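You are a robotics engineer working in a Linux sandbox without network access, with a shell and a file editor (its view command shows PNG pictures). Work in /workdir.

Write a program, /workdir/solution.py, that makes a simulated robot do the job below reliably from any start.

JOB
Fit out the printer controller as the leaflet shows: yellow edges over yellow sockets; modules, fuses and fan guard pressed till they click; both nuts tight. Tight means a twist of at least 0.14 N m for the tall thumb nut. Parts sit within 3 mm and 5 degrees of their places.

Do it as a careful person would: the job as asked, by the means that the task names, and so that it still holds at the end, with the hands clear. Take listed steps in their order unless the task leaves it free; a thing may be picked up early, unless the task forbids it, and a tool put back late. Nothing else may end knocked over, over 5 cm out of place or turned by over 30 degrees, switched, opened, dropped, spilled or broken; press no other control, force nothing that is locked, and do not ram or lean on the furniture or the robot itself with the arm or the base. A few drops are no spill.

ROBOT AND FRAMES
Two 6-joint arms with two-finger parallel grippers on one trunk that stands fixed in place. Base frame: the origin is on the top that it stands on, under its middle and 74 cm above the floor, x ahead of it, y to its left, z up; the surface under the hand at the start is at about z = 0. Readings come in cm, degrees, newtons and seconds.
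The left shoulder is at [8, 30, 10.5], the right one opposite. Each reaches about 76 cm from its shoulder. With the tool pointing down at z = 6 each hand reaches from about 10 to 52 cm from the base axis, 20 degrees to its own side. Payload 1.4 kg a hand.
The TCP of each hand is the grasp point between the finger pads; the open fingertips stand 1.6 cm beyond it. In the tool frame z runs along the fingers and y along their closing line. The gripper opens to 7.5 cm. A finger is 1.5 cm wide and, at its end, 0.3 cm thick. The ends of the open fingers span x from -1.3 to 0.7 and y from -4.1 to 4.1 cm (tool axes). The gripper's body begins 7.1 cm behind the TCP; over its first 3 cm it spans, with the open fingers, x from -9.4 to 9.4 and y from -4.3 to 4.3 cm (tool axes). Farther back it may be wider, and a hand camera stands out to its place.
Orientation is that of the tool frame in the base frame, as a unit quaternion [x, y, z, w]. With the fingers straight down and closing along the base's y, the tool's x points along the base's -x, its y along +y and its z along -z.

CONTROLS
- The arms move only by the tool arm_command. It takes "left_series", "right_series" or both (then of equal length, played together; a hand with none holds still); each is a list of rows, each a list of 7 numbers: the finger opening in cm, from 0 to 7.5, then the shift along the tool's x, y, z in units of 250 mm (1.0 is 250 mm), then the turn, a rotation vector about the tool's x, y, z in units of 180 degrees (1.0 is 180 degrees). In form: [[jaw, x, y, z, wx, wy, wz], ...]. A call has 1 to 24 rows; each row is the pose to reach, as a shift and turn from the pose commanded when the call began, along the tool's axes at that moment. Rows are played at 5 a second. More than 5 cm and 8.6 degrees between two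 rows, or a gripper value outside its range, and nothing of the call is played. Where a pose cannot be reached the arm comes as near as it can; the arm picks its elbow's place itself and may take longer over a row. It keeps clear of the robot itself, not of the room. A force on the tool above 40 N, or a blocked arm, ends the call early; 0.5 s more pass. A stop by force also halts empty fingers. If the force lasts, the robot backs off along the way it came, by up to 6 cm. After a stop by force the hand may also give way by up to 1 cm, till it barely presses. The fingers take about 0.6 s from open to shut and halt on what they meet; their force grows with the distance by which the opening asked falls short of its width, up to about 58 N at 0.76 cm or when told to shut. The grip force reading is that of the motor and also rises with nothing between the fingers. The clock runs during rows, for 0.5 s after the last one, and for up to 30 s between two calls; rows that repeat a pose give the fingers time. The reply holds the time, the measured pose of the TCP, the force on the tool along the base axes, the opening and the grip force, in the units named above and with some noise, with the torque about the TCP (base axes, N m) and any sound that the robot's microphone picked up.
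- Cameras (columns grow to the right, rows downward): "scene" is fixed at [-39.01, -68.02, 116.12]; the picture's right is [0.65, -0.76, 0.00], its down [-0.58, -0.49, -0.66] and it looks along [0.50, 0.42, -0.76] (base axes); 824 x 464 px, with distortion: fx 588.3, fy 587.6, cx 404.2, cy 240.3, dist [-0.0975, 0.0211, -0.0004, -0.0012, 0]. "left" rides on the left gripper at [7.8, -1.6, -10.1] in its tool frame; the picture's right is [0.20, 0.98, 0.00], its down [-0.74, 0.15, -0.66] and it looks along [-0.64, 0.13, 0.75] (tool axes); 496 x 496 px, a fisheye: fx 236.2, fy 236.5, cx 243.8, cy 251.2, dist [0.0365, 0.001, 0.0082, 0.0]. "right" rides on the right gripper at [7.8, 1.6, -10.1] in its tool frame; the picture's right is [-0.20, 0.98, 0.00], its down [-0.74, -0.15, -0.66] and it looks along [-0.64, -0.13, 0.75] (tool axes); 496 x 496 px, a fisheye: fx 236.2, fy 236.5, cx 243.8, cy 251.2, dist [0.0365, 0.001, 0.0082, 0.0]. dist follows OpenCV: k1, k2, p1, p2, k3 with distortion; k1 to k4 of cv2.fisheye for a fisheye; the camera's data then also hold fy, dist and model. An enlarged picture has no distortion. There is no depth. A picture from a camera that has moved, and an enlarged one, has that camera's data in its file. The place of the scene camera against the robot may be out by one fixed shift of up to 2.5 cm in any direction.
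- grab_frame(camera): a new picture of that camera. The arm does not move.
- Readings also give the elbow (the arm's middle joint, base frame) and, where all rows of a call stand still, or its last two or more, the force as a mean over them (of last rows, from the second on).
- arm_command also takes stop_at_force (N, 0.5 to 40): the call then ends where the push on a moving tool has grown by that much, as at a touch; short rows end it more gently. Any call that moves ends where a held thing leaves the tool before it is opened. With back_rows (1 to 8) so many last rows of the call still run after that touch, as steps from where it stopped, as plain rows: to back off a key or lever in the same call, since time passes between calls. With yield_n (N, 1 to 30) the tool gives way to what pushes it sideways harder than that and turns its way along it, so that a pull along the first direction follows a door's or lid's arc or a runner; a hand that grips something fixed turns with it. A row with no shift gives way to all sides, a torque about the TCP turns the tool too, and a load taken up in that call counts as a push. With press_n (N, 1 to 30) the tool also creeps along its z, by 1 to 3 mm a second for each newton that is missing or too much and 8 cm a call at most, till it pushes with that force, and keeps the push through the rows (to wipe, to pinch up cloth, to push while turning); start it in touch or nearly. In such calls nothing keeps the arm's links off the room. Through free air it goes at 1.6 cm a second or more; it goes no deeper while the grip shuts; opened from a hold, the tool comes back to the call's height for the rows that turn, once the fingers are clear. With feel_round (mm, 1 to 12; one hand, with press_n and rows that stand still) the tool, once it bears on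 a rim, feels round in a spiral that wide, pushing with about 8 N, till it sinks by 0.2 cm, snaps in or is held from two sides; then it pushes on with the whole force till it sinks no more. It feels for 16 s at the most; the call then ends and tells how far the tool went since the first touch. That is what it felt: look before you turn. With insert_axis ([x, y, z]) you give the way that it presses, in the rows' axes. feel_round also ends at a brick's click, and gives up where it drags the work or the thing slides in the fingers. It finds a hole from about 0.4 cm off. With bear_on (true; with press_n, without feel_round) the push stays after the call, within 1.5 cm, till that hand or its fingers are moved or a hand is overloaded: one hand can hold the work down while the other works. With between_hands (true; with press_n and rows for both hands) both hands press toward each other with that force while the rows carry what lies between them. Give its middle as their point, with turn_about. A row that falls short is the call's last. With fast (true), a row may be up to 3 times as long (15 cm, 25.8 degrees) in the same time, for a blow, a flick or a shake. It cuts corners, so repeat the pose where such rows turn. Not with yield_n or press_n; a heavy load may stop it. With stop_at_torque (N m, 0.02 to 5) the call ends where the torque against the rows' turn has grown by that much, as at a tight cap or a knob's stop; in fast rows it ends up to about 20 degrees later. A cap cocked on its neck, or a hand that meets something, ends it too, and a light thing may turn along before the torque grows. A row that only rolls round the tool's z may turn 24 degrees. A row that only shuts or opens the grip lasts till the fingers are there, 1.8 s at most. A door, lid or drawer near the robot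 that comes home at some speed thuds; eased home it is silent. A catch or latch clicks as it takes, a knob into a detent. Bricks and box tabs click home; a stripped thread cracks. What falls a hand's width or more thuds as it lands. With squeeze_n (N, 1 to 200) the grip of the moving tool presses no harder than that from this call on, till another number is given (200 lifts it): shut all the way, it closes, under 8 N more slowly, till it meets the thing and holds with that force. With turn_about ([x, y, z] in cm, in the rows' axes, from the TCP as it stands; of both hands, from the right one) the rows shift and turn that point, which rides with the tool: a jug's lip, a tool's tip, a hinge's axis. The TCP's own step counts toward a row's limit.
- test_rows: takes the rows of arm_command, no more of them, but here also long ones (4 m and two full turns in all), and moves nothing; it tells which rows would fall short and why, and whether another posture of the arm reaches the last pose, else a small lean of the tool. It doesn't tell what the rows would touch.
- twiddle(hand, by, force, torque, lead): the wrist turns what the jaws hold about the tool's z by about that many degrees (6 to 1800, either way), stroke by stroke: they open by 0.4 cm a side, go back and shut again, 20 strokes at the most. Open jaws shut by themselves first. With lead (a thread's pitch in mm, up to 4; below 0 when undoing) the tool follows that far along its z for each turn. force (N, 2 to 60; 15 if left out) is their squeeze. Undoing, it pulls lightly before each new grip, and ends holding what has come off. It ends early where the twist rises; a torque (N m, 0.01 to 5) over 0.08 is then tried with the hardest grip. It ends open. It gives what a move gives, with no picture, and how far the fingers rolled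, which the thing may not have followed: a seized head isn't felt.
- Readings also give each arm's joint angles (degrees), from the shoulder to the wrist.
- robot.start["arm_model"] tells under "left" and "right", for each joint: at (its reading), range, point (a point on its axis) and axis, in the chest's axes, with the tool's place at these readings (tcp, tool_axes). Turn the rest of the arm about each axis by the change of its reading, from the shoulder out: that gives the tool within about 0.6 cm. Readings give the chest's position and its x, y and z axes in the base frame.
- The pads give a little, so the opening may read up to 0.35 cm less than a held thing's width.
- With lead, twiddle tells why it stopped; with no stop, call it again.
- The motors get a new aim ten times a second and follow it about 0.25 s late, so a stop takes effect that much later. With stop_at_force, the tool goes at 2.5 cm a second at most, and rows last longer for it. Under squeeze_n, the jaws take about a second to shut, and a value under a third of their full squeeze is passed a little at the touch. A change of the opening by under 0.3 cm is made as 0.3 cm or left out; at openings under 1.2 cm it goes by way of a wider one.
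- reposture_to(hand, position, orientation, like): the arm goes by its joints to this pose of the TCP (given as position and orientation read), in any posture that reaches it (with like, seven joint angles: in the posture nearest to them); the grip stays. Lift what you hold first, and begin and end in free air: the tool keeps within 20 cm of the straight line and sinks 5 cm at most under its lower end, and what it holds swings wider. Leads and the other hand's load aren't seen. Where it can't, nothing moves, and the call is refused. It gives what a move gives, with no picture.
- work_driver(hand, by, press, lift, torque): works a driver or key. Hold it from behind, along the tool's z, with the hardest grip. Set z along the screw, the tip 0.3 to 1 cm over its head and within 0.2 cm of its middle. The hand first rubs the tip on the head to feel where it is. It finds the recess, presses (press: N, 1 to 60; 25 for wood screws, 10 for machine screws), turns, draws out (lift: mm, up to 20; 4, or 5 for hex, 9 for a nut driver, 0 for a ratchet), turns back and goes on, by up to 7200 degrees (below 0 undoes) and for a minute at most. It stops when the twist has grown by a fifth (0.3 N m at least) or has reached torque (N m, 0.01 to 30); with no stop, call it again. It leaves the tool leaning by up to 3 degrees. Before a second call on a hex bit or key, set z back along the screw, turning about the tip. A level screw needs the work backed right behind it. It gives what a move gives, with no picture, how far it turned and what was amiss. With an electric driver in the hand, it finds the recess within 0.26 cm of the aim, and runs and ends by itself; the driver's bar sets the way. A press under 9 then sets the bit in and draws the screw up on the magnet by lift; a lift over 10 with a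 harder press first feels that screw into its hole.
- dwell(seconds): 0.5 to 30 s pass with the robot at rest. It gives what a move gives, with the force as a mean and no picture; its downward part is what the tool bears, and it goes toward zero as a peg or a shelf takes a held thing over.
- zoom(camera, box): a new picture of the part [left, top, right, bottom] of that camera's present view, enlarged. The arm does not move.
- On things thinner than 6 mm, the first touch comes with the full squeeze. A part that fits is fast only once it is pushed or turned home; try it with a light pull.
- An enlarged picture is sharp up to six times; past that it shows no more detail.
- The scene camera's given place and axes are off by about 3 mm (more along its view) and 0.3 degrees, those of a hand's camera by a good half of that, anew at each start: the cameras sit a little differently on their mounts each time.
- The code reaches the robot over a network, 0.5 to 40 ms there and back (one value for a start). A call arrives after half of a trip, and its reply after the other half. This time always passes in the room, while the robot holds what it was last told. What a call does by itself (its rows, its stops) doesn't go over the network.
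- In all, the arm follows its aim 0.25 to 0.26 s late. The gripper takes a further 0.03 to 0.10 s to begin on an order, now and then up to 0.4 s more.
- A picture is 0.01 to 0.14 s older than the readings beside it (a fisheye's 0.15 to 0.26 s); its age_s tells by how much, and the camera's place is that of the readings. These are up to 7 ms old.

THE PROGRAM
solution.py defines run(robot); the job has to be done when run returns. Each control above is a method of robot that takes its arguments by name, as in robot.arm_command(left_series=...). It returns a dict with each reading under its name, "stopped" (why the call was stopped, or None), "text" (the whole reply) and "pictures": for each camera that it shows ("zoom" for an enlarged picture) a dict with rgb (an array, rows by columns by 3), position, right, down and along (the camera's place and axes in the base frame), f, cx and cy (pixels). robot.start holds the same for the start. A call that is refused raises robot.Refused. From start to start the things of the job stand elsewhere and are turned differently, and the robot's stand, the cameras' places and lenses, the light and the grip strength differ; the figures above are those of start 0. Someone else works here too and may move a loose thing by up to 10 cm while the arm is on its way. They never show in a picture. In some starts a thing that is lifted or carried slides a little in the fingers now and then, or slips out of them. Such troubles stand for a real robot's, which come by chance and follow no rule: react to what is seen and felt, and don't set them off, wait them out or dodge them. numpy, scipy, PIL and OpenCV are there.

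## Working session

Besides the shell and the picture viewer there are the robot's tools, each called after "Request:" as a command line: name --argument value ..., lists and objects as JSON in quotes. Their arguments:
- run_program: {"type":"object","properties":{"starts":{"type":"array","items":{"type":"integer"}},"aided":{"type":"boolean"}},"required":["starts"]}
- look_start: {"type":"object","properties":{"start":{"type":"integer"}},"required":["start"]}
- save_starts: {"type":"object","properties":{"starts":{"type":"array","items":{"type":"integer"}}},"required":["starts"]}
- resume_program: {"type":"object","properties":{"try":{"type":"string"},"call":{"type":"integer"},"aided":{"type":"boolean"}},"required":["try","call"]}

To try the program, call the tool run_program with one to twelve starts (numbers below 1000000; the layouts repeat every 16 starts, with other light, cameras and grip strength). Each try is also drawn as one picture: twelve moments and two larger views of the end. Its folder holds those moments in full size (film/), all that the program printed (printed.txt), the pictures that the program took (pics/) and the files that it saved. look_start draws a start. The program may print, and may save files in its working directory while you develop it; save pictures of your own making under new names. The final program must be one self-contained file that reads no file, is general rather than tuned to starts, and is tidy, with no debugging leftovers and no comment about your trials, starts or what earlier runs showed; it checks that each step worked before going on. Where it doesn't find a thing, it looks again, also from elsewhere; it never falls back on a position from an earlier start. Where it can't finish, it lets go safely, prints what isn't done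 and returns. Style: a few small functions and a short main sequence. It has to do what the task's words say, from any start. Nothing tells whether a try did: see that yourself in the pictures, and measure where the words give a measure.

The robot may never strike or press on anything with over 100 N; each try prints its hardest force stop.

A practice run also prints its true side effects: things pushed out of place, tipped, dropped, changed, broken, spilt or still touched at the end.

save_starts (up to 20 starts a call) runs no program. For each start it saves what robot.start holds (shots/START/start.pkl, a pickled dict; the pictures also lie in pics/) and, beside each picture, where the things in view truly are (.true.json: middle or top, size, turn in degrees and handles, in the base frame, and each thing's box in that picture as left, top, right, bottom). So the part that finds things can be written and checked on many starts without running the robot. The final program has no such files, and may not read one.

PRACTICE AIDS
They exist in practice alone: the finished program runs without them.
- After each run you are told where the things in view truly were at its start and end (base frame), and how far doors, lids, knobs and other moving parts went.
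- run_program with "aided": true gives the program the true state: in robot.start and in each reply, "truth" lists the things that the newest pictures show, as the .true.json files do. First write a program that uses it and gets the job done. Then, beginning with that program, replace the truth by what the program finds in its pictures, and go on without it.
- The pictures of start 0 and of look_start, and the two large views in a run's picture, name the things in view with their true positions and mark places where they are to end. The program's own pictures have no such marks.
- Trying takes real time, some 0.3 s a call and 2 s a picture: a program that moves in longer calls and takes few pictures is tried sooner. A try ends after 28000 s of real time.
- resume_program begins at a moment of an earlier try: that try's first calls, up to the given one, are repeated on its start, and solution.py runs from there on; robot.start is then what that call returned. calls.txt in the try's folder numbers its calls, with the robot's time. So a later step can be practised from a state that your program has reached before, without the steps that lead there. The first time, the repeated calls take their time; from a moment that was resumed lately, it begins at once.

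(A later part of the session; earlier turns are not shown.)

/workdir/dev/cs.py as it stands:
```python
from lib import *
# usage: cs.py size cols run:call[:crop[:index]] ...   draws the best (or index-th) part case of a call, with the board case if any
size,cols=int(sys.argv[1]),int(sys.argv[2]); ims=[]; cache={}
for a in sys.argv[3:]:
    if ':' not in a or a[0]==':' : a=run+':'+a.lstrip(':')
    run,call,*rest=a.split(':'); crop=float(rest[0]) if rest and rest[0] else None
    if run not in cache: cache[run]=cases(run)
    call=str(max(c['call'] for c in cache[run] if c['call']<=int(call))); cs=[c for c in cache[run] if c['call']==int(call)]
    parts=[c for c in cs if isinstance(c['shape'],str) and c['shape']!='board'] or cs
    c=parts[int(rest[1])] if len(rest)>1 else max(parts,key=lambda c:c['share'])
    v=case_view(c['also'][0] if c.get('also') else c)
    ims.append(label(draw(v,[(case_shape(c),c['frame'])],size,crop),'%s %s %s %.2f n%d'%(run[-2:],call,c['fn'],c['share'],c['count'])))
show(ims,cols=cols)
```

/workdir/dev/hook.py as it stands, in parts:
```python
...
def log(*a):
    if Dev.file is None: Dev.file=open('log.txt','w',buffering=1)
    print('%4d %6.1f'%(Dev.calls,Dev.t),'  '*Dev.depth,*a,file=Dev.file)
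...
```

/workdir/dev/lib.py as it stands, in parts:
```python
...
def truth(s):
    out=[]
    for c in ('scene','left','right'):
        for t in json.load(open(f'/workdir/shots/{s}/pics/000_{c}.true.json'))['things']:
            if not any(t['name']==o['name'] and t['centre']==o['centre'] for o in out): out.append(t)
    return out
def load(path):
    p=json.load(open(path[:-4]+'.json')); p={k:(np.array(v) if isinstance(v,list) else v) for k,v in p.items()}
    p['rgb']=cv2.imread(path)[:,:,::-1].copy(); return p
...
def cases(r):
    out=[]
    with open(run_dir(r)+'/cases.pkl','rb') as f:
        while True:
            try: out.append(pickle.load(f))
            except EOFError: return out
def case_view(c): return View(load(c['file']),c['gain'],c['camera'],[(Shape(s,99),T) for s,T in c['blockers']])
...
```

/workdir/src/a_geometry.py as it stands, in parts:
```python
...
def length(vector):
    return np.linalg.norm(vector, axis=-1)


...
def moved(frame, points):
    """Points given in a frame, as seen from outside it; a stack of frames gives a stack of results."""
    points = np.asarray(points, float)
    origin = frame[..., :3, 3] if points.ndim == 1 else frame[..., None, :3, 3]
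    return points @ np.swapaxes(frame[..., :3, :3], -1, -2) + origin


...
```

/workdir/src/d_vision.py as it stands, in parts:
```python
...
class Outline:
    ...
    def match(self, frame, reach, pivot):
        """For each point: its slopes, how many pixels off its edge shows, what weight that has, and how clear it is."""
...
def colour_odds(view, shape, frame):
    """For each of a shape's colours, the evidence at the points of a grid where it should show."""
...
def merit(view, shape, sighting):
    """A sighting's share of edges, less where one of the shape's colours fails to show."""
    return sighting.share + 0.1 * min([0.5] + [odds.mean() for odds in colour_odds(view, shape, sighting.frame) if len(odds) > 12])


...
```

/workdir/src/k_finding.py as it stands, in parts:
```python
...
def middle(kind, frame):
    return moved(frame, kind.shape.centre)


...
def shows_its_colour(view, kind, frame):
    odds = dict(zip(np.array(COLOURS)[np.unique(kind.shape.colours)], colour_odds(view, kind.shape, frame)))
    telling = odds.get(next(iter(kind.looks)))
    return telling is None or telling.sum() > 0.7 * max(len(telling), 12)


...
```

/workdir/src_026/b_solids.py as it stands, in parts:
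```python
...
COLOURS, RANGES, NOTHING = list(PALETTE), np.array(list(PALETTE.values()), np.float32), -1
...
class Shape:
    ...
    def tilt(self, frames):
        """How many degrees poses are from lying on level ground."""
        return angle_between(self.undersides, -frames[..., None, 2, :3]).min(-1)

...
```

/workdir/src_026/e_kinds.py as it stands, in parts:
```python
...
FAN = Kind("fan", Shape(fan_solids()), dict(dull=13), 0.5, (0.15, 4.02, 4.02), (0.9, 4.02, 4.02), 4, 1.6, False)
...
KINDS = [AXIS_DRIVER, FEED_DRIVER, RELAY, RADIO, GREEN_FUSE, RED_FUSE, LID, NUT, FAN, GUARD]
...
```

```bash
cd /workdir; W=700 dev/sm 040; echo; dev/lg 040_start320 400 611 0 150 | head -30; dev/lg 040_start322 280 453 0 150 | head -30
```

```text
040_start312 32:chart | S0@56 109: snap | stop | S1@116 | S2@179 | S3@247 | S4@313 348:turned in fingers; 350:lay_d | S5@393 437:lay_d 509: snap | stop | S6@516 543: snap | stop | S7@550 601: snap | stop | S8@608 613:out sight; 615:out sight; 675: snap | stop | S9@682 | S10@721 | S11@877 896:lay_d | S12@1067 1080:lay_d | S13@1119
040_start313 28:chart | S0@50 56:out sight; 58:out sight; 86:lay_d | S1@159 | S2@235 | S3@289 312:chart | S4@397 449: snap | stop | S5@456 519: snap | stop | S6@526 545:lay_d | S7@651 669:lay_d | S8@743 814: snap | stop | S9@821 | S10@866 | S11@1034 1049:lay_d | S12@1209 | S13@1249 1262:lay_d
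040_start314 26:chart | S0@49 | S1@135 142:out sight; 144:out sight; | S2@201 | S3@267 | S4@319 | S5@397 452: snap | stop | S6@459 | S7@496 549: snap | stop | S8@556 573:lay_d 621: snap | stop | S9@628 643:lay_d | S10@687 | S11@849 | S12@1009 | S13@1046
040_start315 25:chart | S0@48 | S1@155 | S2@217 247:chart 290:nowhere look from; 306:chart 343:lies otherwise than seemed; 345:lies otherwise than seemed; | S3@408 | S4@464 493:fingers didn't meet; | S5@602 624:chart 799:doesn't go in; 801:lay_d 834: snap | stop | S6@841 856:lay_d | S7@932 | S8@1015 1080: snap | stop | S9@1087 | S10@1120 | S11@1298 | S12@1459 | S13@1507
040_start316 30:chart | S0@52 | S1@137 189: snap | stop | S2@196 | S3@263 | S4@321 340:lay_d 397: snap | stop | S5@404 460: snap | stop | S6@467 495: snap | stop | S7@502 522:fingers didn't meet; 559:fingers didn't meet; 566:lies otherwise than seemed; 568:lies otherwise than seemed; | S8@618 | S9@668 | S10@718 | S11@878 | S12@1044 1061:lay_d | S13@1098
040_start319 29:chart | S0@50 | S1@129 135:out sight; 137:out sight; | S2@202 217:lay_d | S3@276 | S4@322 | S5@397 | S6@456 492: snap | stop | S7@499 | S8@556 574:fingers didn't meet; 592:lay_d | S9@687 | S10@740 | S11@898 916:lay_d 943:lies otherwise than seemed; 945:lies otherwise than seemed; | S12@1101 | S13@1136
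040_start320 29:chart | S0@54 | S1@108 114:out sight; 116:out sight; 139:lay_d | S2@218 | S3@274 307:chart | S4@388 405:slipped out; | S5@479 507:chart 553:chart
040_start322 31:chart | S0@55 | S1@127 142:lay_d | S2@230 | S3@303 334:chart 390:chart
040_start324 29:chart | S0@55 | S1@135 | S2@198 232:chart | S3@321 371: snap | stop | S4@378 424: snap | stop | S5@431 | S6@495 510:lay_d 560: snap | stop | S7@567 614: snap | stop | S8@621 638:no clear way; 661: thud | stop 661:stopped in row 2 (left han; 689:fingers didn't meet; 756: snap | stop | S9@763 | S10@811 | S11@976 | S12@1142 | S13@1186
040_start326 24:chart | S0@48 60:lay_d | S1@158 175:lay_d 188:out sight; 190:out sight; | S2@249 | S3@343 | S4@394 415:lay_d 478: snap | stop | S5@485 504:lay_d | S6@579 608: snap | stop | S7@615 630:lay_d 680: snap | stop 684: pop 686:out sight; 693:out sight; 698:out sight; 699:lay_d 730:chart 776:chart 817:nowhere look from;
040_start328 34:chart | S0@59 | S1@117 | S2@169 | S3@221 | S4@276 | S5@337 403: snap | stop | S6@410 426:slipped out; 459:out sight; 461:out sight; 463:lay_d 489:no clear way; 521: snap | stop | S7@528 585: snap | stop | S8@592 | S9@661 | S10@692 | S11@850 | S12@1086 1099:lay_d | S13@1158
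040_start334 24:chart | S0@45 | S1@107 | S2@158 | S3@209 223:lay_d | S4@281 323: snap | stop | S5@330 356:chart 442: snap | stop | S6@449 | S7@489 | S8@539 554:lay_d 591: thud | stop 591:slipped out; 715:doesn't go in; 718:slipped out; 739:fingers didn't meet; 752:fingers didn't meet; 768:fingers didn't meet; 782:fingers didn't meet; 796:fingers didn't meet; 810:fingers didn't meet; 824:fingers didn't meet; 838:fingers didn't meet; 852:fingers didn't meet; 865:fingers didn't meet; 880:fingers didn't meet; 894:fingers didn't meet; 908:fingers didn't meet; 922:fingers didn't meet; 934:fingers didn't meet; 947:fingers didn't meet; 959:stopped in row 3 (right ha; 960:lay_d 961:stopped in row 3 (right ha; 962

405 l 16 j.00 g.00 f39 p [18.02 -8.32 13.17] F [0 0 0] stopped in row 1 (left hand) the
405 SETBACK a part has slipped out
479 STEP 5
507 chart_anew
553 chart_anew
303 STEP 3
334 chart_anew
390 chart_anew
```

```bash
cd /workdir; dev/lg 040_start322 303 453 'inspect [lr]|= identify|strays|chart_anew|SETBACK|NoWay' 110 | paste -sd' ' | fold -w 3000 | head -3; echo; dev/lg 040_start320 388 410 2 150;  dev/lg 040_start320 479 611 'inspect [lr]|= identify|strays|chart_anew|SETBACK' 110 | paste -sd' '; cat src/j_survey.py
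```

```text
303 inspect left feed driver [57.5 20. .6] 307 = identify (None, None) 307 inspect left feed driver [56.75 36.25 .6] 310 = identify (red fuse, [55.71 36.02 .05 z(.98 .19 .09)]) 310 inspect right feed driver [11. -18.75 .6] 313 = identify (None, None) 313 inspect left feed driver [19.75 6.75 .6] 318 = identify (None, None) 318 inspect left feed driver [50. 3.75 .6] 321 = identify (None, None) 321 inspect right feed driver [20. -18.75 .6] 325 = identify (None, None) 325 inspect right feed driver [29.5 -71.25 .6] 328 = identify (None, None) 328 inspect left feed driver [23.25 13.75 .6] 331 = identify (None, None) 331 inspect right feed driver [22. -71.75 .6] 334 = identify (None, None) 334 chart_anew 357 strays feed driver 360 = strays () 360 strays feed driver 363 = strays () 363 inspect left feed driver [57.75 19.25 .6] 367 = identify (None, None) 367 inspect left feed driver [57. 36. .6] 370 = identify (red fuse, [56.04 36.16 .03 z(.98 .17 .09)]) 370 inspect right feed driver [11.25 -18.75 .6] 374 = identify (None, None) 374 inspect right feed driver [19.75 -18.5 .6] 377 = identify (None, None) 377 inspect left feed driver [21. 7.5 .6] 381 = identify (None, None) 381 inspect left feed driver [49.25 2.75 .6] 384 = identify (None, None) 384 inspect left feed driver [23.25 14.25 .6] 387 = identify (None, None) 387 inspect right feed driver [14.75 -71.75 .6] 390 = identify (None, None) 390 chart_anew 413 strays feed driver 416 = strays () 416 strays feed driver 419 = strays ([33.75 7.57 2.17]) 419 inspect left feed driver [33.75 7.57 2.17] 423 = identify (None, None) 423 inspect left feed driver [57.5 20. .6] 426 = identify (None, None) 426 inspect left feed driver [57. 36.25 .6] 429 = identify (red fuse, [55.80 36.08 .14 z(.98 .18 .01)]) 429 inspect right feed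 driver [19.5 -17.5 .6] 432 = identify (None, None) 432 inspect right feed driver [11.25 -19.25 .6] 435 = identify (None, None) 435 inspect left feed driver [20.5 6.75 .6] 439 = identify (None, None) 439 inspect right feed driver [24.5 -8.25 .6] 443 = identify (None, None) 443 inspect left feed driver [50.25 3. .6] 448 = identify (None, None) 448 inspect left feed driver [23.5 13.75 .6] 451 = identify (None, None)

388 miss [-.01 .03 0.] [.7 -.1 .1] v2 held [.07 -.11 5.18 z(-.01 -.01 -1.00)]
388 DONE 3
388 STEP 4
388 inspect left relay [13. 9.25 .6]
389 r 17 j1.76 g1.77 f0 p [26.4 -40.29 23.56] F [0 1 2]
390 l 13 j3.05 g3.04 f0 p [12.8 11.01 11.66] F [0 2 -2]
392 = identify (relay, [11.79 8.70 .89 z(.91 .42 .00)])
393 l 14 j3.27 g3.35 f0 p [12.38 13.16 10.16] F [0 2 -2]
394 l 14 j3.27 g3.35 f0 p [12.41 9.93 5.16] F [-1 1 1]
394 take_hold left relay [11.79 8.70 .89 z(.91 .42 .00)] [1.17 2.77] False
396 l 6 j3.27 g3.35 f0 p [11.92 9.74 3.88] F [0 0 0]
398 l 7 j3.27 g3.35 f0 p [11.66 9.63 2.09] F [1 0 1]
399 l 6 j3.27 g3.35 f0 p [11.63 9.67 2.11] F [0 1 0]
400 l 2 j.00 g1.77 f58 p [11.58 9.73 2.09] F [-1 1 -1]
401 l 2 j.00 g1.77 f58 p [11.58 9.73 2.09] F [0 2 0]
402 l 7 j.00 g1.77 f58 p [12.38 10.06 5.6] F [0 0 -1]
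403 hand_over left (-2.40, 5.40, 1.53)
404 l 16 j.00 g1.85 f0 p [17.95 -7.86 12.96] F [-1 2 -1]
405 l 16 j.00 g.00 f39 p [18.02 -8.32 13.17] F [0 0 0] stopped in row 1 (left hand) the held thing left the tool
405 SETBACK a part has slipped out
405 take_stock
406 l 2 j.00 g.00 f39 p [18.02 -8.31 13.17] F [-1 0 0]
407 l 2 j1.70 g1.69 f0 p [18. -8.32 13.17] F [0 0 0]
407 inspect right relay [18.02 -8.65 .6]
408 l 20 j1.70 g1.69 f0 p [27.78 39.76 22.69] F [-1 0 0]
409 r 17 j1.76 g1.77 f0 p [23.45 -11.68 11.45] F [-1 -1 -1]
479 inspect right relay [20. -3. .6] 483 = identify (nut, [20.31 -2.46 1.14 z(-.96 .27 -.02)]) 483 inspect left relay [25.25 9.75 .6] 488 = identify (nut, [26.42 8.20 1.74 z(-.00 1.00 -.09)]) 488 inspect left relay [56. 29. .6] 491 = identify (None, None) 491 inspect right relay [11. -6.25 .6] 496 = identify (fan, [10.50 -5.68 .14 z(.01 -.02 1.00)]) 496 inspect left relay [33.25 26.25 .6] 501 = identify (radio, [33.72 25.99 .65 z(.01 .00 1.00)]) 501 inspect left relay [48.75 60.75 .6] 504 = identify (None, None) 504 inspect left relay [46.25 70.5 .6] 507 = identify (None, None) 507 chart_anew 528 strays relay 531 = strays () 531 strays relay 534 = strays ([29.88 -5.21 1.92]) 534 inspect right relay [29.88 -5.21 1.92] 537 = identify (None, None) 537 inspect right relay [20.5 -2.5 .6] 540 = identify (None, None) 540 inspect right relay [31.25 -23.5 .6] 543 = identify (nut, [31.78 -25.47 .96 z(-.10 .99 -.01)]) 543 inspect right relay [10.25 -6.25 .6] 546 = identify (fan, [10.26 -6.17 .05 z(.01 -.01 1.00)]) 546 inspect right relay [18. -1.75 .6] 549 = identify (nut, [20.38 -2.46 1.05 z(-.96 .27 .00)]) 549 inspect left relay [33.25 26.5 .6] 553 = identify (radio, [33.59 26.10 .58 z(.01 -.01 1.00)]) 553 chart_anew 573 strays relay 576 = strays () 576 strays relay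 579 = strays () 579 inspect right relay [31.75 -25. .6] 582 = identify (nut, [31.39 -25.48 .99 z(-.12 .99 -.04)]) 582 inspect right relay [20. -2.25 .6] 586 = identify (nut, [20.63 -2.18 1.06 z(-.96 .27 -.00)]) 586 inspect left relay [64.75 27.75 .6] 590 = identify (None, None) 590 inspect left relay [62.5 28. .6] 593 = identify (None, None) 593 inspect left relay [33.5 26.5 .6] 596 = identify (radio, [33.39 26.05 .64 z(-.01 -.00 1.00)]) 596 inspect left relay [60. 28.25 .6] 599 = identify (None, None) 599 inspect right relay [9.75 -6. .6] 603 = identify (fan, [10.59 -5.75 .13 z(.00 -.01 1.00)]) 603 inspect right relay [21. -1.75 .6] 606 = identify (nut, [20.30 -2.49 .92 z(-.96 .27 -.02)]) 606 inspect left relay [1. 8.25 .6] 610 = identify (None, None)
# ---------------------------------------------------------------- getting to know the bench

JOINT_PLAY, OFFSET_SPREAD = (0.12, 0.12, 0.12, 0.2, 0.2, 0.2), (0.45, 0.55, 0.3, 3, 1.5, 2.5)  # degrees


def board_shape(bench):
    """The board with all that has been fitted to it."""
    return board_with(tuple(bench.fitted))


@functools.cache
def board_with(steps):
    solids = [solid for kind, place in steps for solid in placed(pose(place), kind.shape.solids)]
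    return Shape(BOARD.solids + solids, 0.15)


def calibrate(bench, arm, sighting, focus):
    """Takes a sighting of the board in, and finds the board's pose and the arms' errors that explain all so far."""
    seen = inverse(arm.tool) @ sighting.frame @ pose(focus)
    play = to_twist(inverse(arm.tool @ seen) @ arm.tool_at(arm.motors + np.diag(JOINT_PLAY)) @ seen)
    noise = np.linalg.cholesky(play.T @ play + np.diag(np.repeat([0.05, 0.003], 3) ** 2))
    arm.sightings.append((arm.motors, seen, pose(focus), np.linalg.inv(noise)))

    def misses(values):
        bench.board, result = pose((*values[:2], 0)) @ turn(Z, values[2]), []
        for each, errors in zip(bench.arms, values[3:].reshape(2, 9)):
            each.offsets, each.shift = errors[:6], errors[6:]
            result += [each.offsets / OFFSET_SPREAD, (each.tool_at(each.chain.rest) - each.chain.rest_tool)[:3, 3] / 0.22]
            if each.sightings:
                motors, sights, foci, weights = map(np.array, zip(*each.sightings))
                result += list((weights @ to_twist(inverse(bench.board @ foci) @ each.tool_at(motors) @ sights)[..., None])[..., 0])
        return np.concatenate(result)

    board = sighting.frame if bench.board is None else bench.board
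    start = np.r_[board[:2, 3], swing(Z, X, board[:3, 0]), np.ravel([(*each.offsets, *each.shift) for each in bench.arms])]
    misses(least_squares(misses, start + 1e-3, loss="soft_l1", f_scale=2, xtol=1e-4).x)


def sweep(bench, until=lambda: False):
    """Takes wide pictures, each from where it shows the most that is still unseen, till the chart is whole."""
    chart = bench.chart
    points, unseen = chart.points[::12, ::12], lambda: (chart.quality[::12, ::12] < 1) & ~chart.ignored[::12, ::12]
    for arm in bench.arms:
        bench.park(arm.other)
        distance, rival = (length(points[..., :2] - each.chain.points[0, :2]) for each in (arm, arm.other))
        own = (distance < rival + 8) & (distance > 9) & (distance < 66)
        for _ in range(6):
            wanted = points[own & unseen()]
            if until() or len(wanted) < 12:
                break
            tools = bench.viewpoints(arm, wanted, (26, 44))
            cameras = tools @ arm.mount
            local = unit(moved(inverse(cameras), wanted))
            shown = (local[..., 2] > 0.58) & (local[..., 1] < 0.4 * abs(local[..., 0]) - 0.2)
            gains = (shown & (sight_quality(cameras[:, None, :3, 3], wanted) > 1.1)).sum(1)
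            if gains.max(initial=0) < 8:
                break
            bench.go_to_best(arm, tools, -gains / (6 + bench.effort(arm, tools)))
            chart.add(bench_view(bench, arm))


def bench_view(bench, arm):
    """A wide picture, less what the leaflet and the hands' loads hide."""
    view = arm.wide_view()
    view.blockers += [(each.load.shape, each.part) for each in bench.arms if each.load]
    return view if bench.leaflet is None else view.behind(LEAFLET, bench.leaflet)


def rough_board(bench):
    """The middle of the greenest patch of the chart, if that can be the circuit board."""
    green = disc_sum(bench.chart.colours["board"] & (bench.chart.points[..., 0] < FAR - 5), 8)
    return bench.chart.points[green > 0.97 * green.max()].mean(0) if green.max() > 30 else None


def sight_board(bench, arm, centre):
    view = arm.close_view(centre, 16)
    guesses = pose((*centre[:2], 0)) @ turns(36) if bench.board is None else [bench.board]
    seen = track(view, BOARD, guesses, 7, leeway=(3, 8), tries=4)
    starts = [seen.frame @ nudge for nudge in (np.eye(4), pose(0.5 * Y), pose(-0.5 * Y))]
    seen = max((fit(view, BOARD, start, 0.3, (1, 4)) for start in starts), key=lambda sighting: sighting.weight)
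    if seen.share > 0.4:
        calibrate(bench, arm, seen, (0, 0, PCB_TOP))
    return seen.share > 0.4


def study_board(bench, arm, centre, views=4):
    """Looks at the board in postures that differ as much as may be."""
    bench.park(arm.other)
    postures, good = [], 0
    while good < views and len(postures) < 3 * views:
        centre = centre if bench.board is None else bench.board[:3, 3]
        tools = bench.viewpoints(arm, centre, (22, 36))
        novelty = np.min([length(arm.solve(tools) - earlier) for earlier in postures] + [np.full(len(tools), 90)], 0)
        bench.go_to_best(arm, tools, bench.effort(arm, tools) - novelty / 18)
        postures.append(arm.motors)
        good += sight_board(bench, arm, centre)
    if good < 2:
        raise Setback("the board can't be made out")


def find_leaflet(bench):
    """It stands somewhere behind the board."""
    centre = moved(bench.board, (25, 0, 10))
    arm = bench.nearest(centre)
    bench.park(arm.other)
    for _ in range(4):
        eyes = (20, centre[1], 38) + bench.random.normal(size=(3000, 3)) * (5, 10, 4)
        tools = frame_along(centre - eyes, bench.random.normal(size=(3000, 3)), eyes) @ turn(X, -28) @ inverse(arm.mount)
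        tools = tools[(arm.slack(tools) > 5) & (length(eyes - centre) > 42)]
        tools = tools[bench.gaps(arm, arm.solve(tools), bench.fixtures(CRUISE) + arm.other.solids()) > 2]
        bench.go_to_best(arm, tools, bench.effort(arm, tools))
        view = arm.close_view(centre, 40)
        guesses = pose(centre - LEAFLET.centre * (1, 0, 0) - centre[2] * Z) @ turn(Z, np.arange(-12, 13, 4))
        seen = fit(view, LEAFLET, track(view, LEAFLET, guesses, 16, leeway=(8, 10), tries=3).frame, 1.5, (8, 10))
        if seen.share > 0.35 and abs(seen.frame[2, 3]) < 2 and angle_between(seen.frame[:3, 2], Z) < 8:
            bench.leaflet = pose((*seen.frame[:2, 3], 0)) @ turn(Z, swing(Z, Y, seen.frame[:3, 1]))
            return


def chart_anew(bench):
    bench.chart, bench.notes = Chart(), []
    bench.chart.mark(board_shape(bench), bench.board, bench.leaflet)
    sweep(bench)


def first_look(bench, pictures):
    for arm in bench.arms:
        bench.chart.add(arm.view(pictures[arm.side]))
        arm.find_fingers()


def get_bearings(bench):
    if rough_board(bench) is None:
        sweep(bench, lambda: rough_board(bench) is not None)
    centre = rough_board(bench)
    if centre is None:
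        raise Setback("the board isn't to be seen")
    for arm in (bench.nearest(centre), bench.nearest(centre).other):
        study_board(bench, arm, centre)
    find_leaflet(bench)
    chart_anew(bench)
```

```bash
cd /workdir; cat src/h_chart.py; sed -n 1,61p src/e_kinds.py
```

```text
# ---------------------------------------------------------------- a chart of the bench top

CHART_CELL, CHART_COARSE = 0.25, 4
FAR = 51.5  # where tall things may begin
CHANNELS = ("blue", "red", "green", "yellow", "teal", "dull")


def disc(radius):
    return (length(grid(2 * int(radius / CHART_CELL) + 1, CHART_CELL)) <= radius).astype(np.uint8)


def disc_sum(image, radius):
    """The square cm of something within a radius of each cell."""
    return cv2.filter2D(image.astype(np.float32), -1, disc(radius) * CHART_CELL ** 2)


def opened(mask, radius):
    """A mask without what is too narrow for a disc."""
    return cv2.morphologyEx(mask.astype(np.uint8), cv2.MORPH_OPEN, disc(radius)) > 0


def sight_quality(eye, points):
    """Above 1 where a camera is near and steep enough over points to show small parts."""
    rays = eye - points
    return 90 * rays[..., 2] ** 2 / length(rays) ** 3


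class Chart:
    """The bench as seen from above, pieced together from wide pictures."""

    def __init__(self):
        x, y = np.meshgrid(np.arange(1, 65, CHART_CELL), np.arange(-74, 74, CHART_CELL), indexing="ij")
        self.points = np.dstack([x, y, np.full(x.shape, 0.6)])
        self.rgb, self.quality = np.full(self.points.shape, MAT, np.float32), np.zeros(x.shape)
        (self.ignored, self.plate), self.relief = np.zeros((2, *x.shape), bool), np.zeros(x.shape)

    def within(self, frame, *sizes):
        return (abs(moved(inverse(frame), self.points)[..., :2]) < np.divide(sizes, 2)).all(-1)

    def mark(self, shape, board, leaflet):
        """Notes where the fixed things are, and how high the board's shape stands in and next to each cell."""
        self.plate, relief, eye = self.within(board, 17, 25), np.zeros(self.relief.shape), 2000 * Z
        relief[self.plate] = eye[2] * (1 - shape.cast(eye, moved(inverse(board), self.points[self.plate] * (1, 1, 0)) - eye)[0])
        self.relief = cv2.dilate(np.maximum(relief, 0), np.ones((3, 3)))
        self.ignored = self.within(board, 12.4, 17.4) | self.within(board, 3, 21.2) | self.near(np.zeros(3), 7)
        for side in (1, -1):
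            self.ignored |= self.within(pose((6, 30 * side, 0)), 9, 22)
        if leaflet is not None:
            self.ignored |= self.within(leaflet @ pose(14 * X), 29, 43.5)
        self.forget_colours()

    def add(self, view):
        coarse = self.points[::CHART_COARSE, ::CHART_COARSE]
        shown = view.shows(coarse) & (angle_between(coarse - view.eye, view.camera[:3, 2]) < 57)
        shown = np.kron(cv2.erode(shown.astype(np.uint8), np.ones((3, 3))), np.ones((CHART_COARSE,) * 2))
        quality = sight_quality(view.eye, self.points) * shown
        newer = quality > np.clip(0.8 * self.quality, 0.4, 1.5)
        self.rgb[newer], self.quality[newer] = view.sample(view.pixels(self.points), 1)[newer], quality[newer]
        self.forget_colours()

    def near(self, point, radius):
        return length(self.points[..., :2] - point[:2]) < radius

    def clear(self, point, radius):
        self.rgb[self.near(point, radius)] = MAT
        self.forget_colours()

    def forget_colours(self):
        self.__dict__.pop("colours", None)

    def colours(self):
        """Masks of the cells that show each colour and of those that show anything but bare ground; the ground's level."""
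        alike = dict(zip(COLOURS, np.moveaxis(likeness(self.rgb, RANGES), -1, 0)))
        pink = opened(disc_sum(alike["pink"] > 0.3, 1) > 1.5, 2).astype(np.uint8)
        if pink.any():
            cv2.fillConvexPoly(pink, cv2.boxPoints(cv2.minAreaRect(cv2.findNonZero(pink))).round().astype(int), 1)
        pad = disc_sum(pink, 1.1) > 0.01
        alike["red"] = np.maximum(alike["red"], alike["pink"] * ~pad)
        ground = np.max([alike["mat"], alike["wood"], alike["pink"] * pad], 0)
        alike["dull"] = np.max([alike[name] for name in ("dark", "grey", "light")], 0)
        found = {name: (alike[name] > 0.4) & (alike[name] > ground) & ~self.ignored for name in (*CHANNELS, "board")}
        bright = np.any([found[name] for name in CHANNELS[:-1]], 0)
        found["dull"] = opened(found["dull"] & ~bright & ~self.plate, 0.4)
        found["thing"] = bright | opened((ground < 0.15) & ~self.ignored & ~self.plate, 0.4)
        bulky = opened((disc_sum(found["thing"], 1.5) > 2.5) | (self.quality == 0) & ~self.ignored, 3)
        found["tall"] = bulky & (self.points[..., 0] > FAR) & (disc_sum(found["teal"], 14) < 4)
        return found | {"pad": pad, "level": np.maximum(self.relief, 0.6 * (disc_sum(pink, 0.4) > 0.01))}

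    def peaks(self, image, blur, least):
        """A mask of the peaks of a blurred image."""
        image = cv2.GaussianBlur(image.astype(np.float32), (0, 0), blur / CHART_CELL)
        return (image >= cv2.dilate(image, np.ones((13, 13)))) & (image > least)

    def spots(self, kind):
        """Points where something of a kind may lie, the likeliest first."""
        shown, (telling, size) = self.colours, next(iter(kind.looks.items()))
        crowding = (disc_sum(shown["thing"], 5) - disc_sum(shown["thing"], 3.2)) / 46 * (kind is not LID)
        cells = self.peaks(shown["thing"], 0.8, 0.2) & (crowding < 0.4)
        for name in kind.looks.keys() - {"dull"}:
            cells |= self.peaks(shown[name], 0.45 * np.sqrt(kind.looks[name] + 0.3), 0.06)
        misfits = {name: (np.sqrt(abs(disc_sum(shown[name], 2.5))) - np.sqrt(kind.looks.get(name, 0))) ** 2 for name in CHANNELS}
        misfits["dull"] = np.where(self.plate, np.minimum(misfits["dull"], 0.6), misfits["dull"] / (1 if telling == "dull" else 3))
        misfit = sum(misfits.values()) + crowding * (8 if telling == "dull" else 2) + (length(self.points - 25 * X) / 55) ** 4
        cells &= (misfit < 6.5) & (abs(self.points[..., 1]) < 72) & (disc_sum(shown["tall"], 2) < 0.1)
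        return self.points[cells][np.argsort(misfit[cells])]

    def at(self, image, points):
        cells = np.round((points[..., :2] - self.points[0, 0, :2]) / CHART_CELL).astype(int).clip(0, np.array(image.shape) - 1)
        return image[cells[..., 0], cells[..., 1]]

    def lane(self, y):
        """How far the far end of the bench is free of tall things, to either side of a y."""
        ys = self.points[0, :, 1]
        shut = np.r_[ys[0], ys[(self.colours["tall"] & (self.points[..., 0] < 63)).any(0)], ys[-1]]
        return np.array([shut[shut <= y].max(initial=ys[0]), shut[shut >= y].min(initial=ys[-1])])

    def room(self):
        """How far each cell is from all but open ground."""
        taken = self.colours["thing"] | self.colours["pad"] | self.ignored | self.plate | (self.quality == 0)
        return cv2.distanceTransform((~taken).astype(np.uint8), cv2.DIST_L2, 5) * CHART_CELL

    def ground(self, point, radius):
        """The height that a part with its middle over a point may rest at: on what is under that, or across the
        board's tall things within its radius."""
        level = self.colours["level"]
        return level[self.near(point, 0.3) | self.near(point, radius) & (level > 1)].max(initial=0)

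    def heights(self, but, radius):
        """How high what lies in each cell may be, but for what is within a radius of a point."""
        things = self.colours["thing"] & ~self.near(but, radius)
        large = opened(disc_sum(things, 1) > 1.5, 3.2)
        return np.max([self.relief, 1.7 * things, 3.4 * large, 6.3 * (large & self.colours["teal"])], 0)
# ---------------------------------------------------------------- kinds of parts, and the leaflet's steps

def turns(count):
    return turn(Z, np.arange(count) * 360 / count)


@dataclass(eq=False)
class Kind:
    name: str
    shape: Shape
    looks: dict  # square cm of each colour that it shows on the chart, the telling one first
    lying_height: float  # of its middle, as it lies about
    top: tuple  # taken from above: the height of the fingertips, and its widths along x and y there
    side: tuple = ()  # taken from the side: the height of the fingers' edge, and its widths there
    ways_round: int = 1  # in how many turns about its z it fits
    entry: float = 0.6  # how far above its place it first meets what takes it
    clicks: bool = True
    rises: tuple = (0,)  # how much higher it may also be taken from above
    most_lean: float = 42  # of the tool that fits it
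    reversible: bool = False
    seating: float = 0.35  # how far above its place it may be, once it has gone in
    clarity: float = 1  # how well its edges show

    @property
    def symmetries(self):
        return turns(self.ways_round)

    @property
    def likenesses(self):
        """All turns that leave it looking the same."""
        return np.concatenate([self.symmetries @ turn(X, flip, self.shape.centre) for flip in (0, 180)[: 1 + self.reversible]])


def driver(name, colour):
    return Kind(name, Shape(driver_solids(colour)), {colour: 2.2, "yellow": 0.6}, 0.9, (1.4, 1.4, 1.07), (1.2, 2.03, 1.51), rises=(0, 0.25))


def fuse(colour):
    return Kind(f"{colour} fuse", Shape(fuse_solids(colour), 0.07), {colour: 2.2}, 0.4, (1.25, 0.5, 1.9), (1.15, 0.38, 1.9), 2, rises=(0, 0.15))


AXIS_DRIVER, FEED_DRIVER = driver("axis driver", "blue"), driver("feed driver", "red")
GREEN_FUSE, RED_FUSE = fuse("green"), fuse("red")
RELAY = Kind("relay", Shape(relay_solids()), dict(dull=3.8, yellow=0.2), 0.9, (1.55, 1.87, 1.56), (1.4, 1.87, 1.56), rises=(0, 0.25))
RADIO = Kind("radio", Shape(radio_solids()), dict(blue=1.8, dull=4.3), 0.9, (0.35, 2.89, 2.39), (1.2, 2.89, 2.39), rises=(0, 0.35))
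LID = Kind("lid", Shape(lid_solids(), 0.2), dict(teal=12, dull=3), 3.1, (3.45, 4.8, 4.8), (), 2, 1.47, False)
NUT = Kind("thumb nut", Shape(nut_solids()), dict(dull=6, yellow=0.3), 1, (2.9, 1.92, 1.92), (2.2, 1.92, 1.92), 24, 0.8, False,
           most_lean=7, seating=0.68, clarity=0.65)
FAN = Kind("fan", Shape(fan_solids()), dict(dull=13), 0.5, (0.15, 4.02, 4.02), (0.9, 4.02, 4.02), 4, 1.6, False)
GUARD = Kind("fan guard", Shape(guard_solids()), dict(yellow=17), 0.4, (0.12, 4.2, 4.2), (), 2, reversible=True)
KINDS = [AXIS_DRIVER, FEED_DRIVER, RELAY, RADIO, GREEN_FUSE, RED_FUSE, LID, NUT, FAN, GUARD]
ALIKE = [{AXIS_DRIVER, RADIO, RELAY, NUT, FAN}, {FEED_DRIVER, RED_FUSE}]
BOARD = Shape(board_solids(), 0.15)
LEAFLET = Shape(placed(turn(Y, -63), [box(14.85, 0, 29.7, 42, -0.1, 0, "light")]), 0.5)

LID_REST = 1.6
STEPS = ([(AXIS_DRIVER, (*spot, SEATED)) for spot in DRIVER_SPOTS[:3]] + [(FEED_DRIVER, (*DRIVER_SPOTS[3], SEATED))]
         + [(RELAY, (*spot, SEATED)) for spot in RELAY_SPOTS] + [(RADIO, (*RADIO_SPOT, SEATED))]
         + [(GREEN_FUSE, (*FUSE_SPOTS["green"], SEATED)), (RED_FUSE, (*FUSE_SPOTS["red"], SEATED))]
         + [(LID, (0, 0, LID_REST)), (NUT, (0, STUD_Y, 2.3)), (NUT, (0, -STUD_Y, 2.3))]
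         + [(FAN, (0, 0, LID_REST + 4.59)), (GUARD, (0, 0, LID_REST + 5.59))])
```

```bash
cd /workdir; export OMP_NUM_THREADS=1 OPENBLAS_NUM_THREADS=1; for c in 307 367 426; do dev/lg 040_start322 $c $c '~|identify [lr]' 120; done; cd dev; python cs.py 330 4 040_start322:307 :367 :426
```

```text
307 ~ search feed driver <[57.50 18.96 .47 z(.90 .40 -.16)] .37>
307 ~ search red fuse <[59.69 19.46 -1.12 z(-.13 .05 .99)] .27>
367 ~ search feed driver <[57.40 18.79 .86 z(.91 .39 -.15)] .40>
367 ~ search red fuse <[60.09 19.60 -1.16 z(-.22 -.07 .97)] .33>
426 ~ search feed driver <[57.48 18.81 .42 z(.91 .39 -.16)] .32>
426 ~ search red fuse <[58.86 18.62 .22 z(.78 .54 -.30)] .19>
```

View /workdir/pics/m.png

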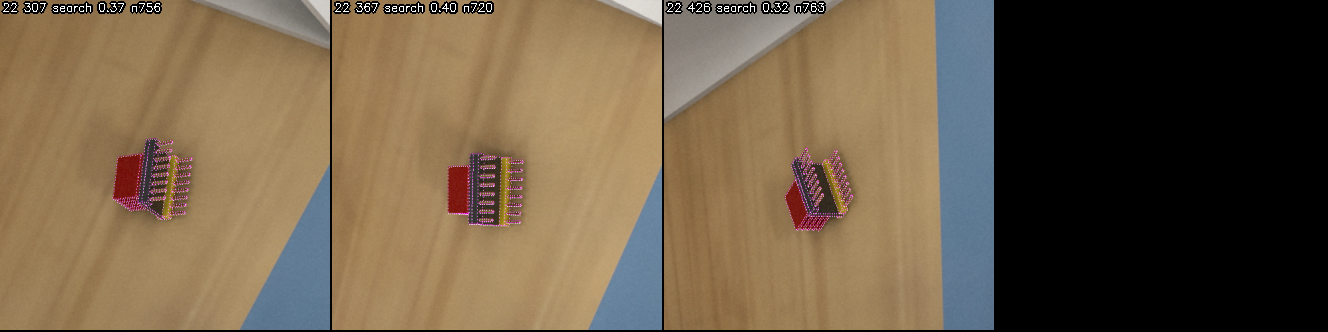

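```bash
cd /workdir/dev; export OMP_NUM_THREADS=1 OPENBLAS_NUM_THREADS=1; cat > q24.py <<'EOF'
"""all identify searches with their gates; marks those that are at a true part of that kind"""
from lib import *
import re
NAMES={'relay':'heater relay','radio':'radio module','lid':'controller lid','thumb nut':'tall thumb nut','fan':'cooling fan'}
rows=[]
for r in sorted(glob.glob('/workdir/runs/040_*')+glob.glob('/workdir/runs/034_*')):
    s=int(r.split('start')[1]); tr=truth(s%16); res={}
    for l in open(r+'/log.txt'):
        m=re.match(r'\s*(\d+)\s+[\d.]+\s+= identify \(([^,]+),',l)
        if m: res[int(m[1])]=m[2]
    for c in cases(r):
        if c['fn']=='search' and c['call'] in res and c['share']>.2:
            k=next(k for k in KINDS if k.name==c['shape']); v=case_view(c); od=colour_odds(v,k.shape,c['frame']); ce=middle(k,c['frame'])
            near=min(tr,key=lambda t:length(np.array(t['centre'][:2])-ce[:2])+99*(t['size'][0]>8 and t['name']!='controller lid')); d=length(np.array(near['centre'][:2])-ce[:2])
            rows.append(dict(run=r[-12:],call=c['call'],kind=k.name,share=c['share'],count=c['count'],odds=dict(zip(np.array(COLOURS)[np.unique(k.shape.colours)],[(round(float(o.mean()),2) if len(o) else None,len(o)) for o in od])),
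              mean=np.concatenate(od).mean(),merit=merit(v,k.shape,type('S',(),c)),tell=shows_its_colour(v,k,c['frame']),got=res[c['call']],true=near['name'] if d<2.2 else None,same=d<2.2 and near['name']==NAMES.get(k.name,k.name),dist=length(ce-v.eye),low=moved(c['frame'],k.shape.corners)[:,2].min(),tilt=k.shape.tilt(c['frame'])))
pickle.dump(rows,open('idrows.pkl','wb'))
for r in rows:
    if r['same'] and r['got']!=r['kind']: print(r['run'][-3:],r['call'],r['kind'],'->',r['got'],'sh %.2f me %.2f od %.2f tell %d d %.0f low %.1f tilt %.0f'%(r['share'],r['merit'],r['mean'],r['tell'],r['dist'],r['low'],r['tilt']),{str(a):b for a,b in r['odds'].items() if a!='hole'})
print(len(rows),sum(r['same'] for r in rows))
EOF
time python q24.py
```

```text
300 359 thumb nut -> None sh 0.37 me 0.42 od 1.06 tell 1 d 22 low -2.0 tilt 4 {'yellow': (0.97, 25), 'dark': (1.08, 499)}
300 1215 fan -> None sh 0.69 me 0.69 od 0.15 tell 1 d 22 low -0.3 tilt 1 {'dark': (-0.07, 611), 'light': (2.07, 73)}
302 409 relay -> None sh 0.27 me 0.02 od 1.03 tell 1 d 22 low 0.5 tilt 7 {'yellow': (-2.47, 43), 'dark': (None, 0), 'grey': (1.35, 477)}
302 424 fan -> None sh 0.67 me 0.66 od 0.13 tell 1 d 21 low 0.5 tilt 0 {'dark': (-0.1, 615), 'light': (2.07, 74)}
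306 282 feed driver -> None sh 0.39 me 0.27 od 1.20 tell 1 d 28 low 0.0 tilt 1 {'red': (3.46, 168), 'yellow': (1.71, 167), 'dark': (-1.22, 192)}
306 339 feed driver -> red fuse sh 0.41 me 0.29 od 0.94 tell 1 d 26 low 0.0 tilt 1 {'red': (3.51, 127), 'yellow': (2.0, 156), 'dark': (-1.22, 228)}
306 616 radio -> None sh 0.33 me 0.15 od 1.64 tell 1 d 22 low 0.2 tilt 11 {'blue': (2.0, 284), 'yellow': (-1.76, 22), 'dark': (0.59, 16), 'light': (1.59, 206)}
310 129 axis driver -> None sh 0.32 me 0.19 od 1.66 tell 1 d 23 low 0.7 tilt 1 {'blue': (2.74, 294), 'yellow': (-1.38, 60), 'dark': (0.67, 140)}
310 530 fan -> None sh 0.62 me 0.60 od 0.06 tell 1 d 22 low -0.1 tilt 0 {'dark': (-0.17, 615), 'light': (2.07, 70)}
313 293 feed driver -> red fuse sh 0.38 me 0.35 od 1.16 tell 1 d 21 low 0.1 tilt 13 {'red': (3.18, 128), 'yellow': (1.75, 150), 'dark': (-0.33, 232)}
315 159 axis driver -> None sh 0.24 me 0.21 od 0.99 tell 1 d 22 low -1.1 tilt 21 {'blue': (2.75, 133), 'yellow': (1.28, 162), 'dark': (-0.27, 222)}
315 284 axis driver -> None sh 0.23 me 0.25 od 1.11 tell 1 d 24 low -2.5 tilt 19 {'blue': (3.38, 111), 'yellow': (0.97, 150), 'dark': (0.17, 246)}
315 475 thumb nut -> None sh 0.33 me 0.18 od 0.58 tell 1 d 22 low -1.4 tilt 36 {'yellow': (-1.45, 76), 'dark': (0.97, 418)}
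315 496 relay -> None sh 0.31 me 0.26 od 1.40 tell 1 d 24 low -0.4 tilt 15 {'yellow': (-0.49, 48), 'dark': (1.04, 28), 'grey': (1.65, 404)}
320 278 feed driver -> red fuse sh 0.46 me 0.49 od 1.43 tell 1 d 21 low 0.7 tilt 5 {'red': (2.3, 261), 'yellow': (0.23, 108), 'dark': (0.6, 117)}
322 307 feed driver -> None sh 0.37 me 0.27 od 1.38 tell 1 d 29 low -0.5 tilt 1 {'red': (3.5, 176), 'yellow': (1.78, 168), 'dark': (-1.01, 185)}
322 367 feed driver -> None sh 0.40 me 0.26 od 0.83 tell 1 d 28 low -0.0 tilt 1 {'red': (3.47, 126), 'yellow': (2.07, 142), 'dark': (-1.35, 233)}
322 426 feed driver -> None sh 0.32 me 0.18 od 0.87 tell 1 d 30 low -0.5 tilt 1 {'red': (3.42, 146), 'yellow': (1.56, 159), 'dark': (-1.36, 216)}
324 202 axis driver -> None sh 0.35 me 0.27 od 1.51 tell 1 d 22 low 0.0 tilt 2 {'blue': (2.51, 301), 'yellow': (-0.83, 79), 'dark': (0.63, 132)}
1208 434
real	0m44.504s
user	0m42.793s
sys	0m1.525s
```

```bash
cd /workdir/dev; export OMP_NUM_THREADS=1 OPENBLAS_NUM_THREADS=1; cat > q25.py <<'EOF'
from lib import *
import collections
rows=pickle.load(open('idrows.pkl','rb')); K={k.name:k for k in KINDS}
G=collections.defaultdict(list)
for r in rows: G[r['run'],r['call']].append(r)
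def least(r): return min([.5]+[o for o,n in r['odds'].values() if n>12])
def total(r): return sum(o*n for o,n in r['odds'].values() if n)*(K[r['kind']].shape.radius/18)**2
def loose(r): return -.07*r['dist']<r['low']<.07*r['dist']+.7
def old(r):
    k=K[r['kind']]; od=r['mean']+.4*(k is FAN and r['merit']>.5)
    return r['merit']*od*k.shape.radius*(r['merit']>(.3 if k.shape.radius<2.5 else .42) and od>.2 and r['tell'] and loose(r))
def new(r,a=.1,t=.3,vivid=0):
    k=K[r['kind']]; me=r['share']+a*least(r); od=r['mean']+.4*(k is FAN and me>.5); v=next(iter(k.looks))!='dull'
    return max(me,.01)*od*k.shape.radius**P*((r['share'] if v and vivid else me)>((vivid if v and vivid else t) if k.shape.radius<2.5 else .42) and od>.2 and r['tell'] and loose(r))
def judge(f,verbose=False):
    C=collections.Counter(); out=[]
    for key,g in G.items():
        best=max(g,key=f); got=best['kind'] if f(best)>0 else None
        true=next((r['kind'] for r in g if r['same']),None)
        was=g[0]['got'] if g[0]['got']!='None' else None
        if true is None and was and got==was: C['moved']+=1; continue
        c='right' if got==true else 'missed' if got is None else 'ghost' if true is None else 'wrong'
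        C[c]+=1
        if c!='right': out.append((c,key[0][-3:],key[1],true,got,'was',was,best['true'],'sh %.2f od %.2f least %.1f'%(best['share'],best['mean'],least(best))))
    if verbose: [print('  ',*o) for o in sorted(out,key=str)]
    return dict(C)
P=1; print(judge(old))
for P in (1,2,3):
  for a,t,v in ((.1,.3,0),(.05,.3,0),(.05,.27,0),(.05,.27,.27),(.03,.27,.22),(.05,.24,.22)): print(P,a,t,v,judge(lambda r:new(r,a,t,v)))
P=2; judge(lambda r:new(r,.05,.27,.27),True)
print({k.name:round(k.shape.radius,2) for k in KINDS})
EOF
python q25.py
```

```text
{'right': 480, 'moved': 108, 'missed': 13, 'wrong': 3, 'ghost': 1}
1 0.1 0.3 0 {'right': 480, 'moved': 108, 'missed': 13, 'wrong': 3, 'ghost': 1}
1 0.05 0.3 0 {'right': 482, 'moved': 106, 'missed': 10, 'wrong': 3, 'ghost': 4}
1 0.05 0.27 0 {'right': 476, 'moved': 107, 'missed': 8, 'ghost': 11, 'wrong': 3}
1 0.05 0.27 0.27 {'right': 480, 'moved': 106, 'missed': 5, 'ghost': 11, 'wrong': 3}
1 0.03 0.27 0.22 {'right': 480, 'moved': 107, 'missed': 3, 'ghost': 13, 'wrong': 2}
1 0.05 0.24 0.22 {'right': 477, 'moved': 107, 'missed': 2, 'ghost': 15, 'wrong': 4}
2 0.1 0.3 0 {'right': 478, 'moved': 108, 'missed': 13, 'wrong': 5, 'ghost': 1}
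2 0.05 0.3 0 {'right': 482, 'moved': 106, 'missed': 10, 'ghost': 4, 'wrong': 3}
2 0.05 0.27 0 {'right': 475, 'moved': 107, 'missed': 8, 'ghost': 11, 'wrong': 4}
2 0.05 0.27 0.27 {'right': 479, 'moved': 106, 'missed': 5, 'ghost': 11, 'wrong': 4}
2 0.03 0.27 0.22 {'right': 478, 'moved': 107, 'missed': 3, 'ghost': 13, 'wrong': 4}
2 0.05 0.24 0.22 {'right': 476, 'moved': 107, 'missed': 2, 'ghost': 15, 'wrong': 5}
3 0.1 0.3 0 {'right': 478, 'moved': 108, 'missed': 13, 'wrong': 5, 'ghost': 1}
3 0.05 0.3 0 {'right': 482, 'moved': 107, 'missed': 10, 'ghost': 3, 'wrong': 3}
3 0.05 0.27 0 {'right': 475, 'moved': 108, 'missed': 8, 'ghost': 10, 'wrong': 4}
3 0.05 0.27 0.27 {'right': 479, 'moved': 107, 'missed': 5, 'ghost': 10, 'wrong': 4}
3 0.03 0.27 0.22 {'right': 478, 'moved': 108, 'missed': 3, 'ghost': 12, 'wrong': 4}
3 0.05 0.24 0.22 {'right': 476, 'moved': 108, 'missed': 2, 'ghost': 14, 'wrong': 5}
   ghost 300 1232 None thumb nut was None None sh 0.37 od 0.90 least -1.7
   ghost 308 842 None relay was thumb nut None sh 0.42 od 0.77 least -1.9
   ghost 310 1229 None thumb nut was None None sh 0.36 od 0.20 least -1.4
   ghost 311 509 None thumb nut was None None sh 0.44 od 0.92 least -2.4
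   ghost 313 576 None relay was None None sh 0.37 od 1.16 least -1.5
   ghost 324 206 None relay was None None sh 0.39 od 0.82 least -2.2
   ghost 326 768 None green fuse was None None sh 0.29 od 1.87 least -0.0
   ghost 326 808 None green fuse was None None sh 0.29 od 1.51 least -0.1
   ghost 328 431 None thumb nut was None None sh 0.40 od 0.90 least -2.4
   ghost 334 383 None relay was None None sh 0.45 od 1.56 least 0.5
   ghost 334 723 None red fuse was None None sh 0.46 od 3.12 least -2.0
   missed 300 359 thumb nut None was None tall thumb nut sh 0.37 od 1.06 least 0.5
   missed 302 409 relay None was None heater relay sh 0.25 od 0.87 least 0.2
   missed 315 159 axis driver None was None axis driver sh 0.24 od 0.99 least -0.3
   missed 315 284 axis driver None was None axis driver sh 0.23 od 1.11 least 0.2
   missed 315 475 thumb nut None was None tall thumb nut sh 0.33 od 0.58 least -1.4
   wrong 313 293 feed driver red fuse was red fuse feed driver sh 0.37 od 2.96 least 0.5
   wrong 315 496 relay thumb nut was None None sh 0.35 od 0.96 least -1.5
   wrong 319 401 relay thumb nut was relay heater relay sh 0.45 od 0.93 least 0.4
   wrong 320 278 feed driver red fuse was red fuse feed driver sh 0.38 od 2.71 least -0.1
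{'axis driver': np.float64(1.62), 'feed driver': np.float64(1.62), 'relay': np.float64(1.68), 'radio': np.float64(1.89), 'green fuse': np.float64(1.36), 'red fuse': np.float64(1.36), 'lid': np.float64(10.68), 'thumb nut': np.float64(2.13), 'fan': np.float64(2.75), 'fan guard': np.float64(2.86)}
```

```bash
cd /workdir/dev; export OMP_NUM_THREADS=1 OPENBLAS_NUM_THREADS=1; cat >> q25.py <<'EOF'
print('-----')
T={'feed driver':[], 'red fuse':[]}
for key,g in G.items():
    true=next((r['kind'] for r in g if r['same']),None); d={r['kind']:r for r in g}
    if true in T and len(d)==2: T[true].append(' '.join('%.2f/%.1f/%.1f'%(d[k]['share'],d[k]['mean'],least(d[k])) for k in T))
for k,v in T.items(): print(k,len(v),' | '.join(sorted(v)))
for k in ('axis driver','radio','green fuse','red fuse','feed driver'):
    print(k,'false:',sorted(['%.2f/%.1f(%s)'%(r['share'],r['mean'],(r['true'] or '-')[-6:]) for r in rows if r['kind']==k and not r['same'] and r['got']!=k and r['tell'] and r['mean']>.2 and loose(r) and (k!='red fuse' or r['got']!='feed driver')],reverse=True)[:12])
EOF
python q25.py | sed -n '/-----/,$p'
```

```text
-----
feed driver 26 0.37/1.4/-1.0 0.27/1.9/-1.3 | 0.38/1.2/-0.3 0.37/3.0/0.5 | 0.39/1.2/-1.2 0.24/1.5/-1.8 | 0.39/1.6/-0.8 0.25/1.9/-2.7 | 0.40/0.8/-1.4 0.33/0.9/-2.1 | 0.40/2.2/0.5 0.33/2.6/-1.0 | 0.41/0.9/-1.2 0.31/1.2/0.5 | 0.41/2.1/-0.2 0.40/2.8/0.5 | 0.43/1.7/0.0 0.23/1.8/-2.4 | 0.44/1.5/-0.2 0.26/2.9/0.5 | 0.46/1.4/0.2 0.38/2.7/-0.1 | 0.48/1.6/0.2 0.26/2.4/-1.1 | 0.49/2.3/0.5 0.29/2.4/-0.1 | 0.50/1.8/0.2 0.34/2.8/-0.1 | 0.52/1.6/-0.3 0.25/1.7/-1.0 | 0.53/1.8/-0.4 0.23/1.9/-2.1 | 0.54/1.5/-0.3 0.33/2.5/-0.0 | 0.54/2.3/0.5 0.31/2.1/-2.4 | 0.57/2.3/0.3 0.27/2.5/-0.4 | 0.58/2.2/0.5 0.29/2.8/0.2 | 0.60/1.8/-0.1 0.45/1.7/0.3 | 0.60/2.3/0.5 0.47/1.9/-0.1 |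 0.61/2.3/0.5 0.38/2.7/0.1 | 0.61/2.5/0.5 0.40/2.6/-1.0 | 0.62/2.3/0.5 0.31/2.5/-0.7 | 0.64/2.2/0.5 0.27/2.3/-1.4
red fuse 8 0.20/0.8/-3.2 0.61/3.1/0.5 | 0.21/0.9/-2.5 0.64/3.0/0.5 | 0.21/1.3/-2.1 0.73/3.0/0.5 | 0.22/1.3/-2.6 0.67/3.0/0.5 | 0.26/0.5/-3.5 0.63/3.1/0.5 | 0.31/0.4/-3.0 0.61/2.8/0.5 | 0.32/0.9/-3.2 0.70/3.2/0.5 | 0.35/0.9/-3.5 0.66/3.1/0.5
axis driver false: ['0.30/0.8(module)', '0.29/1.9(-)', '0.29/0.6(-)', '0.27/0.8(module)', '0.26/0.6(module)', '0.26/0.5(module)', '0.26/0.5(module)', '0.25/0.6(module)', '0.24/0.5(module)', '0.24/0.4(module)', '0.23/0.7(module)', '0.23/0.7(module)']
radio false: []
green fuse false: ['0.29/1.9(-)', '0.29/1.5(-)', '0.24/1.1(-)', '0.22/1.9(-)']
red fuse false: ['0.46/3.1(-)', '0.33/0.9(driver)', '0.27/1.9(driver)', '0.24/1.5(driver)']
feed driver false: ['0.35/0.9(d fuse)', '0.31/0.4(d fuse)', '0.26/0.6(-)', '0.26/0.5(d fuse)', '0.24/0.9(-)', '0.22/1.6(-)', '0.21/0.9(d fuse)']
```

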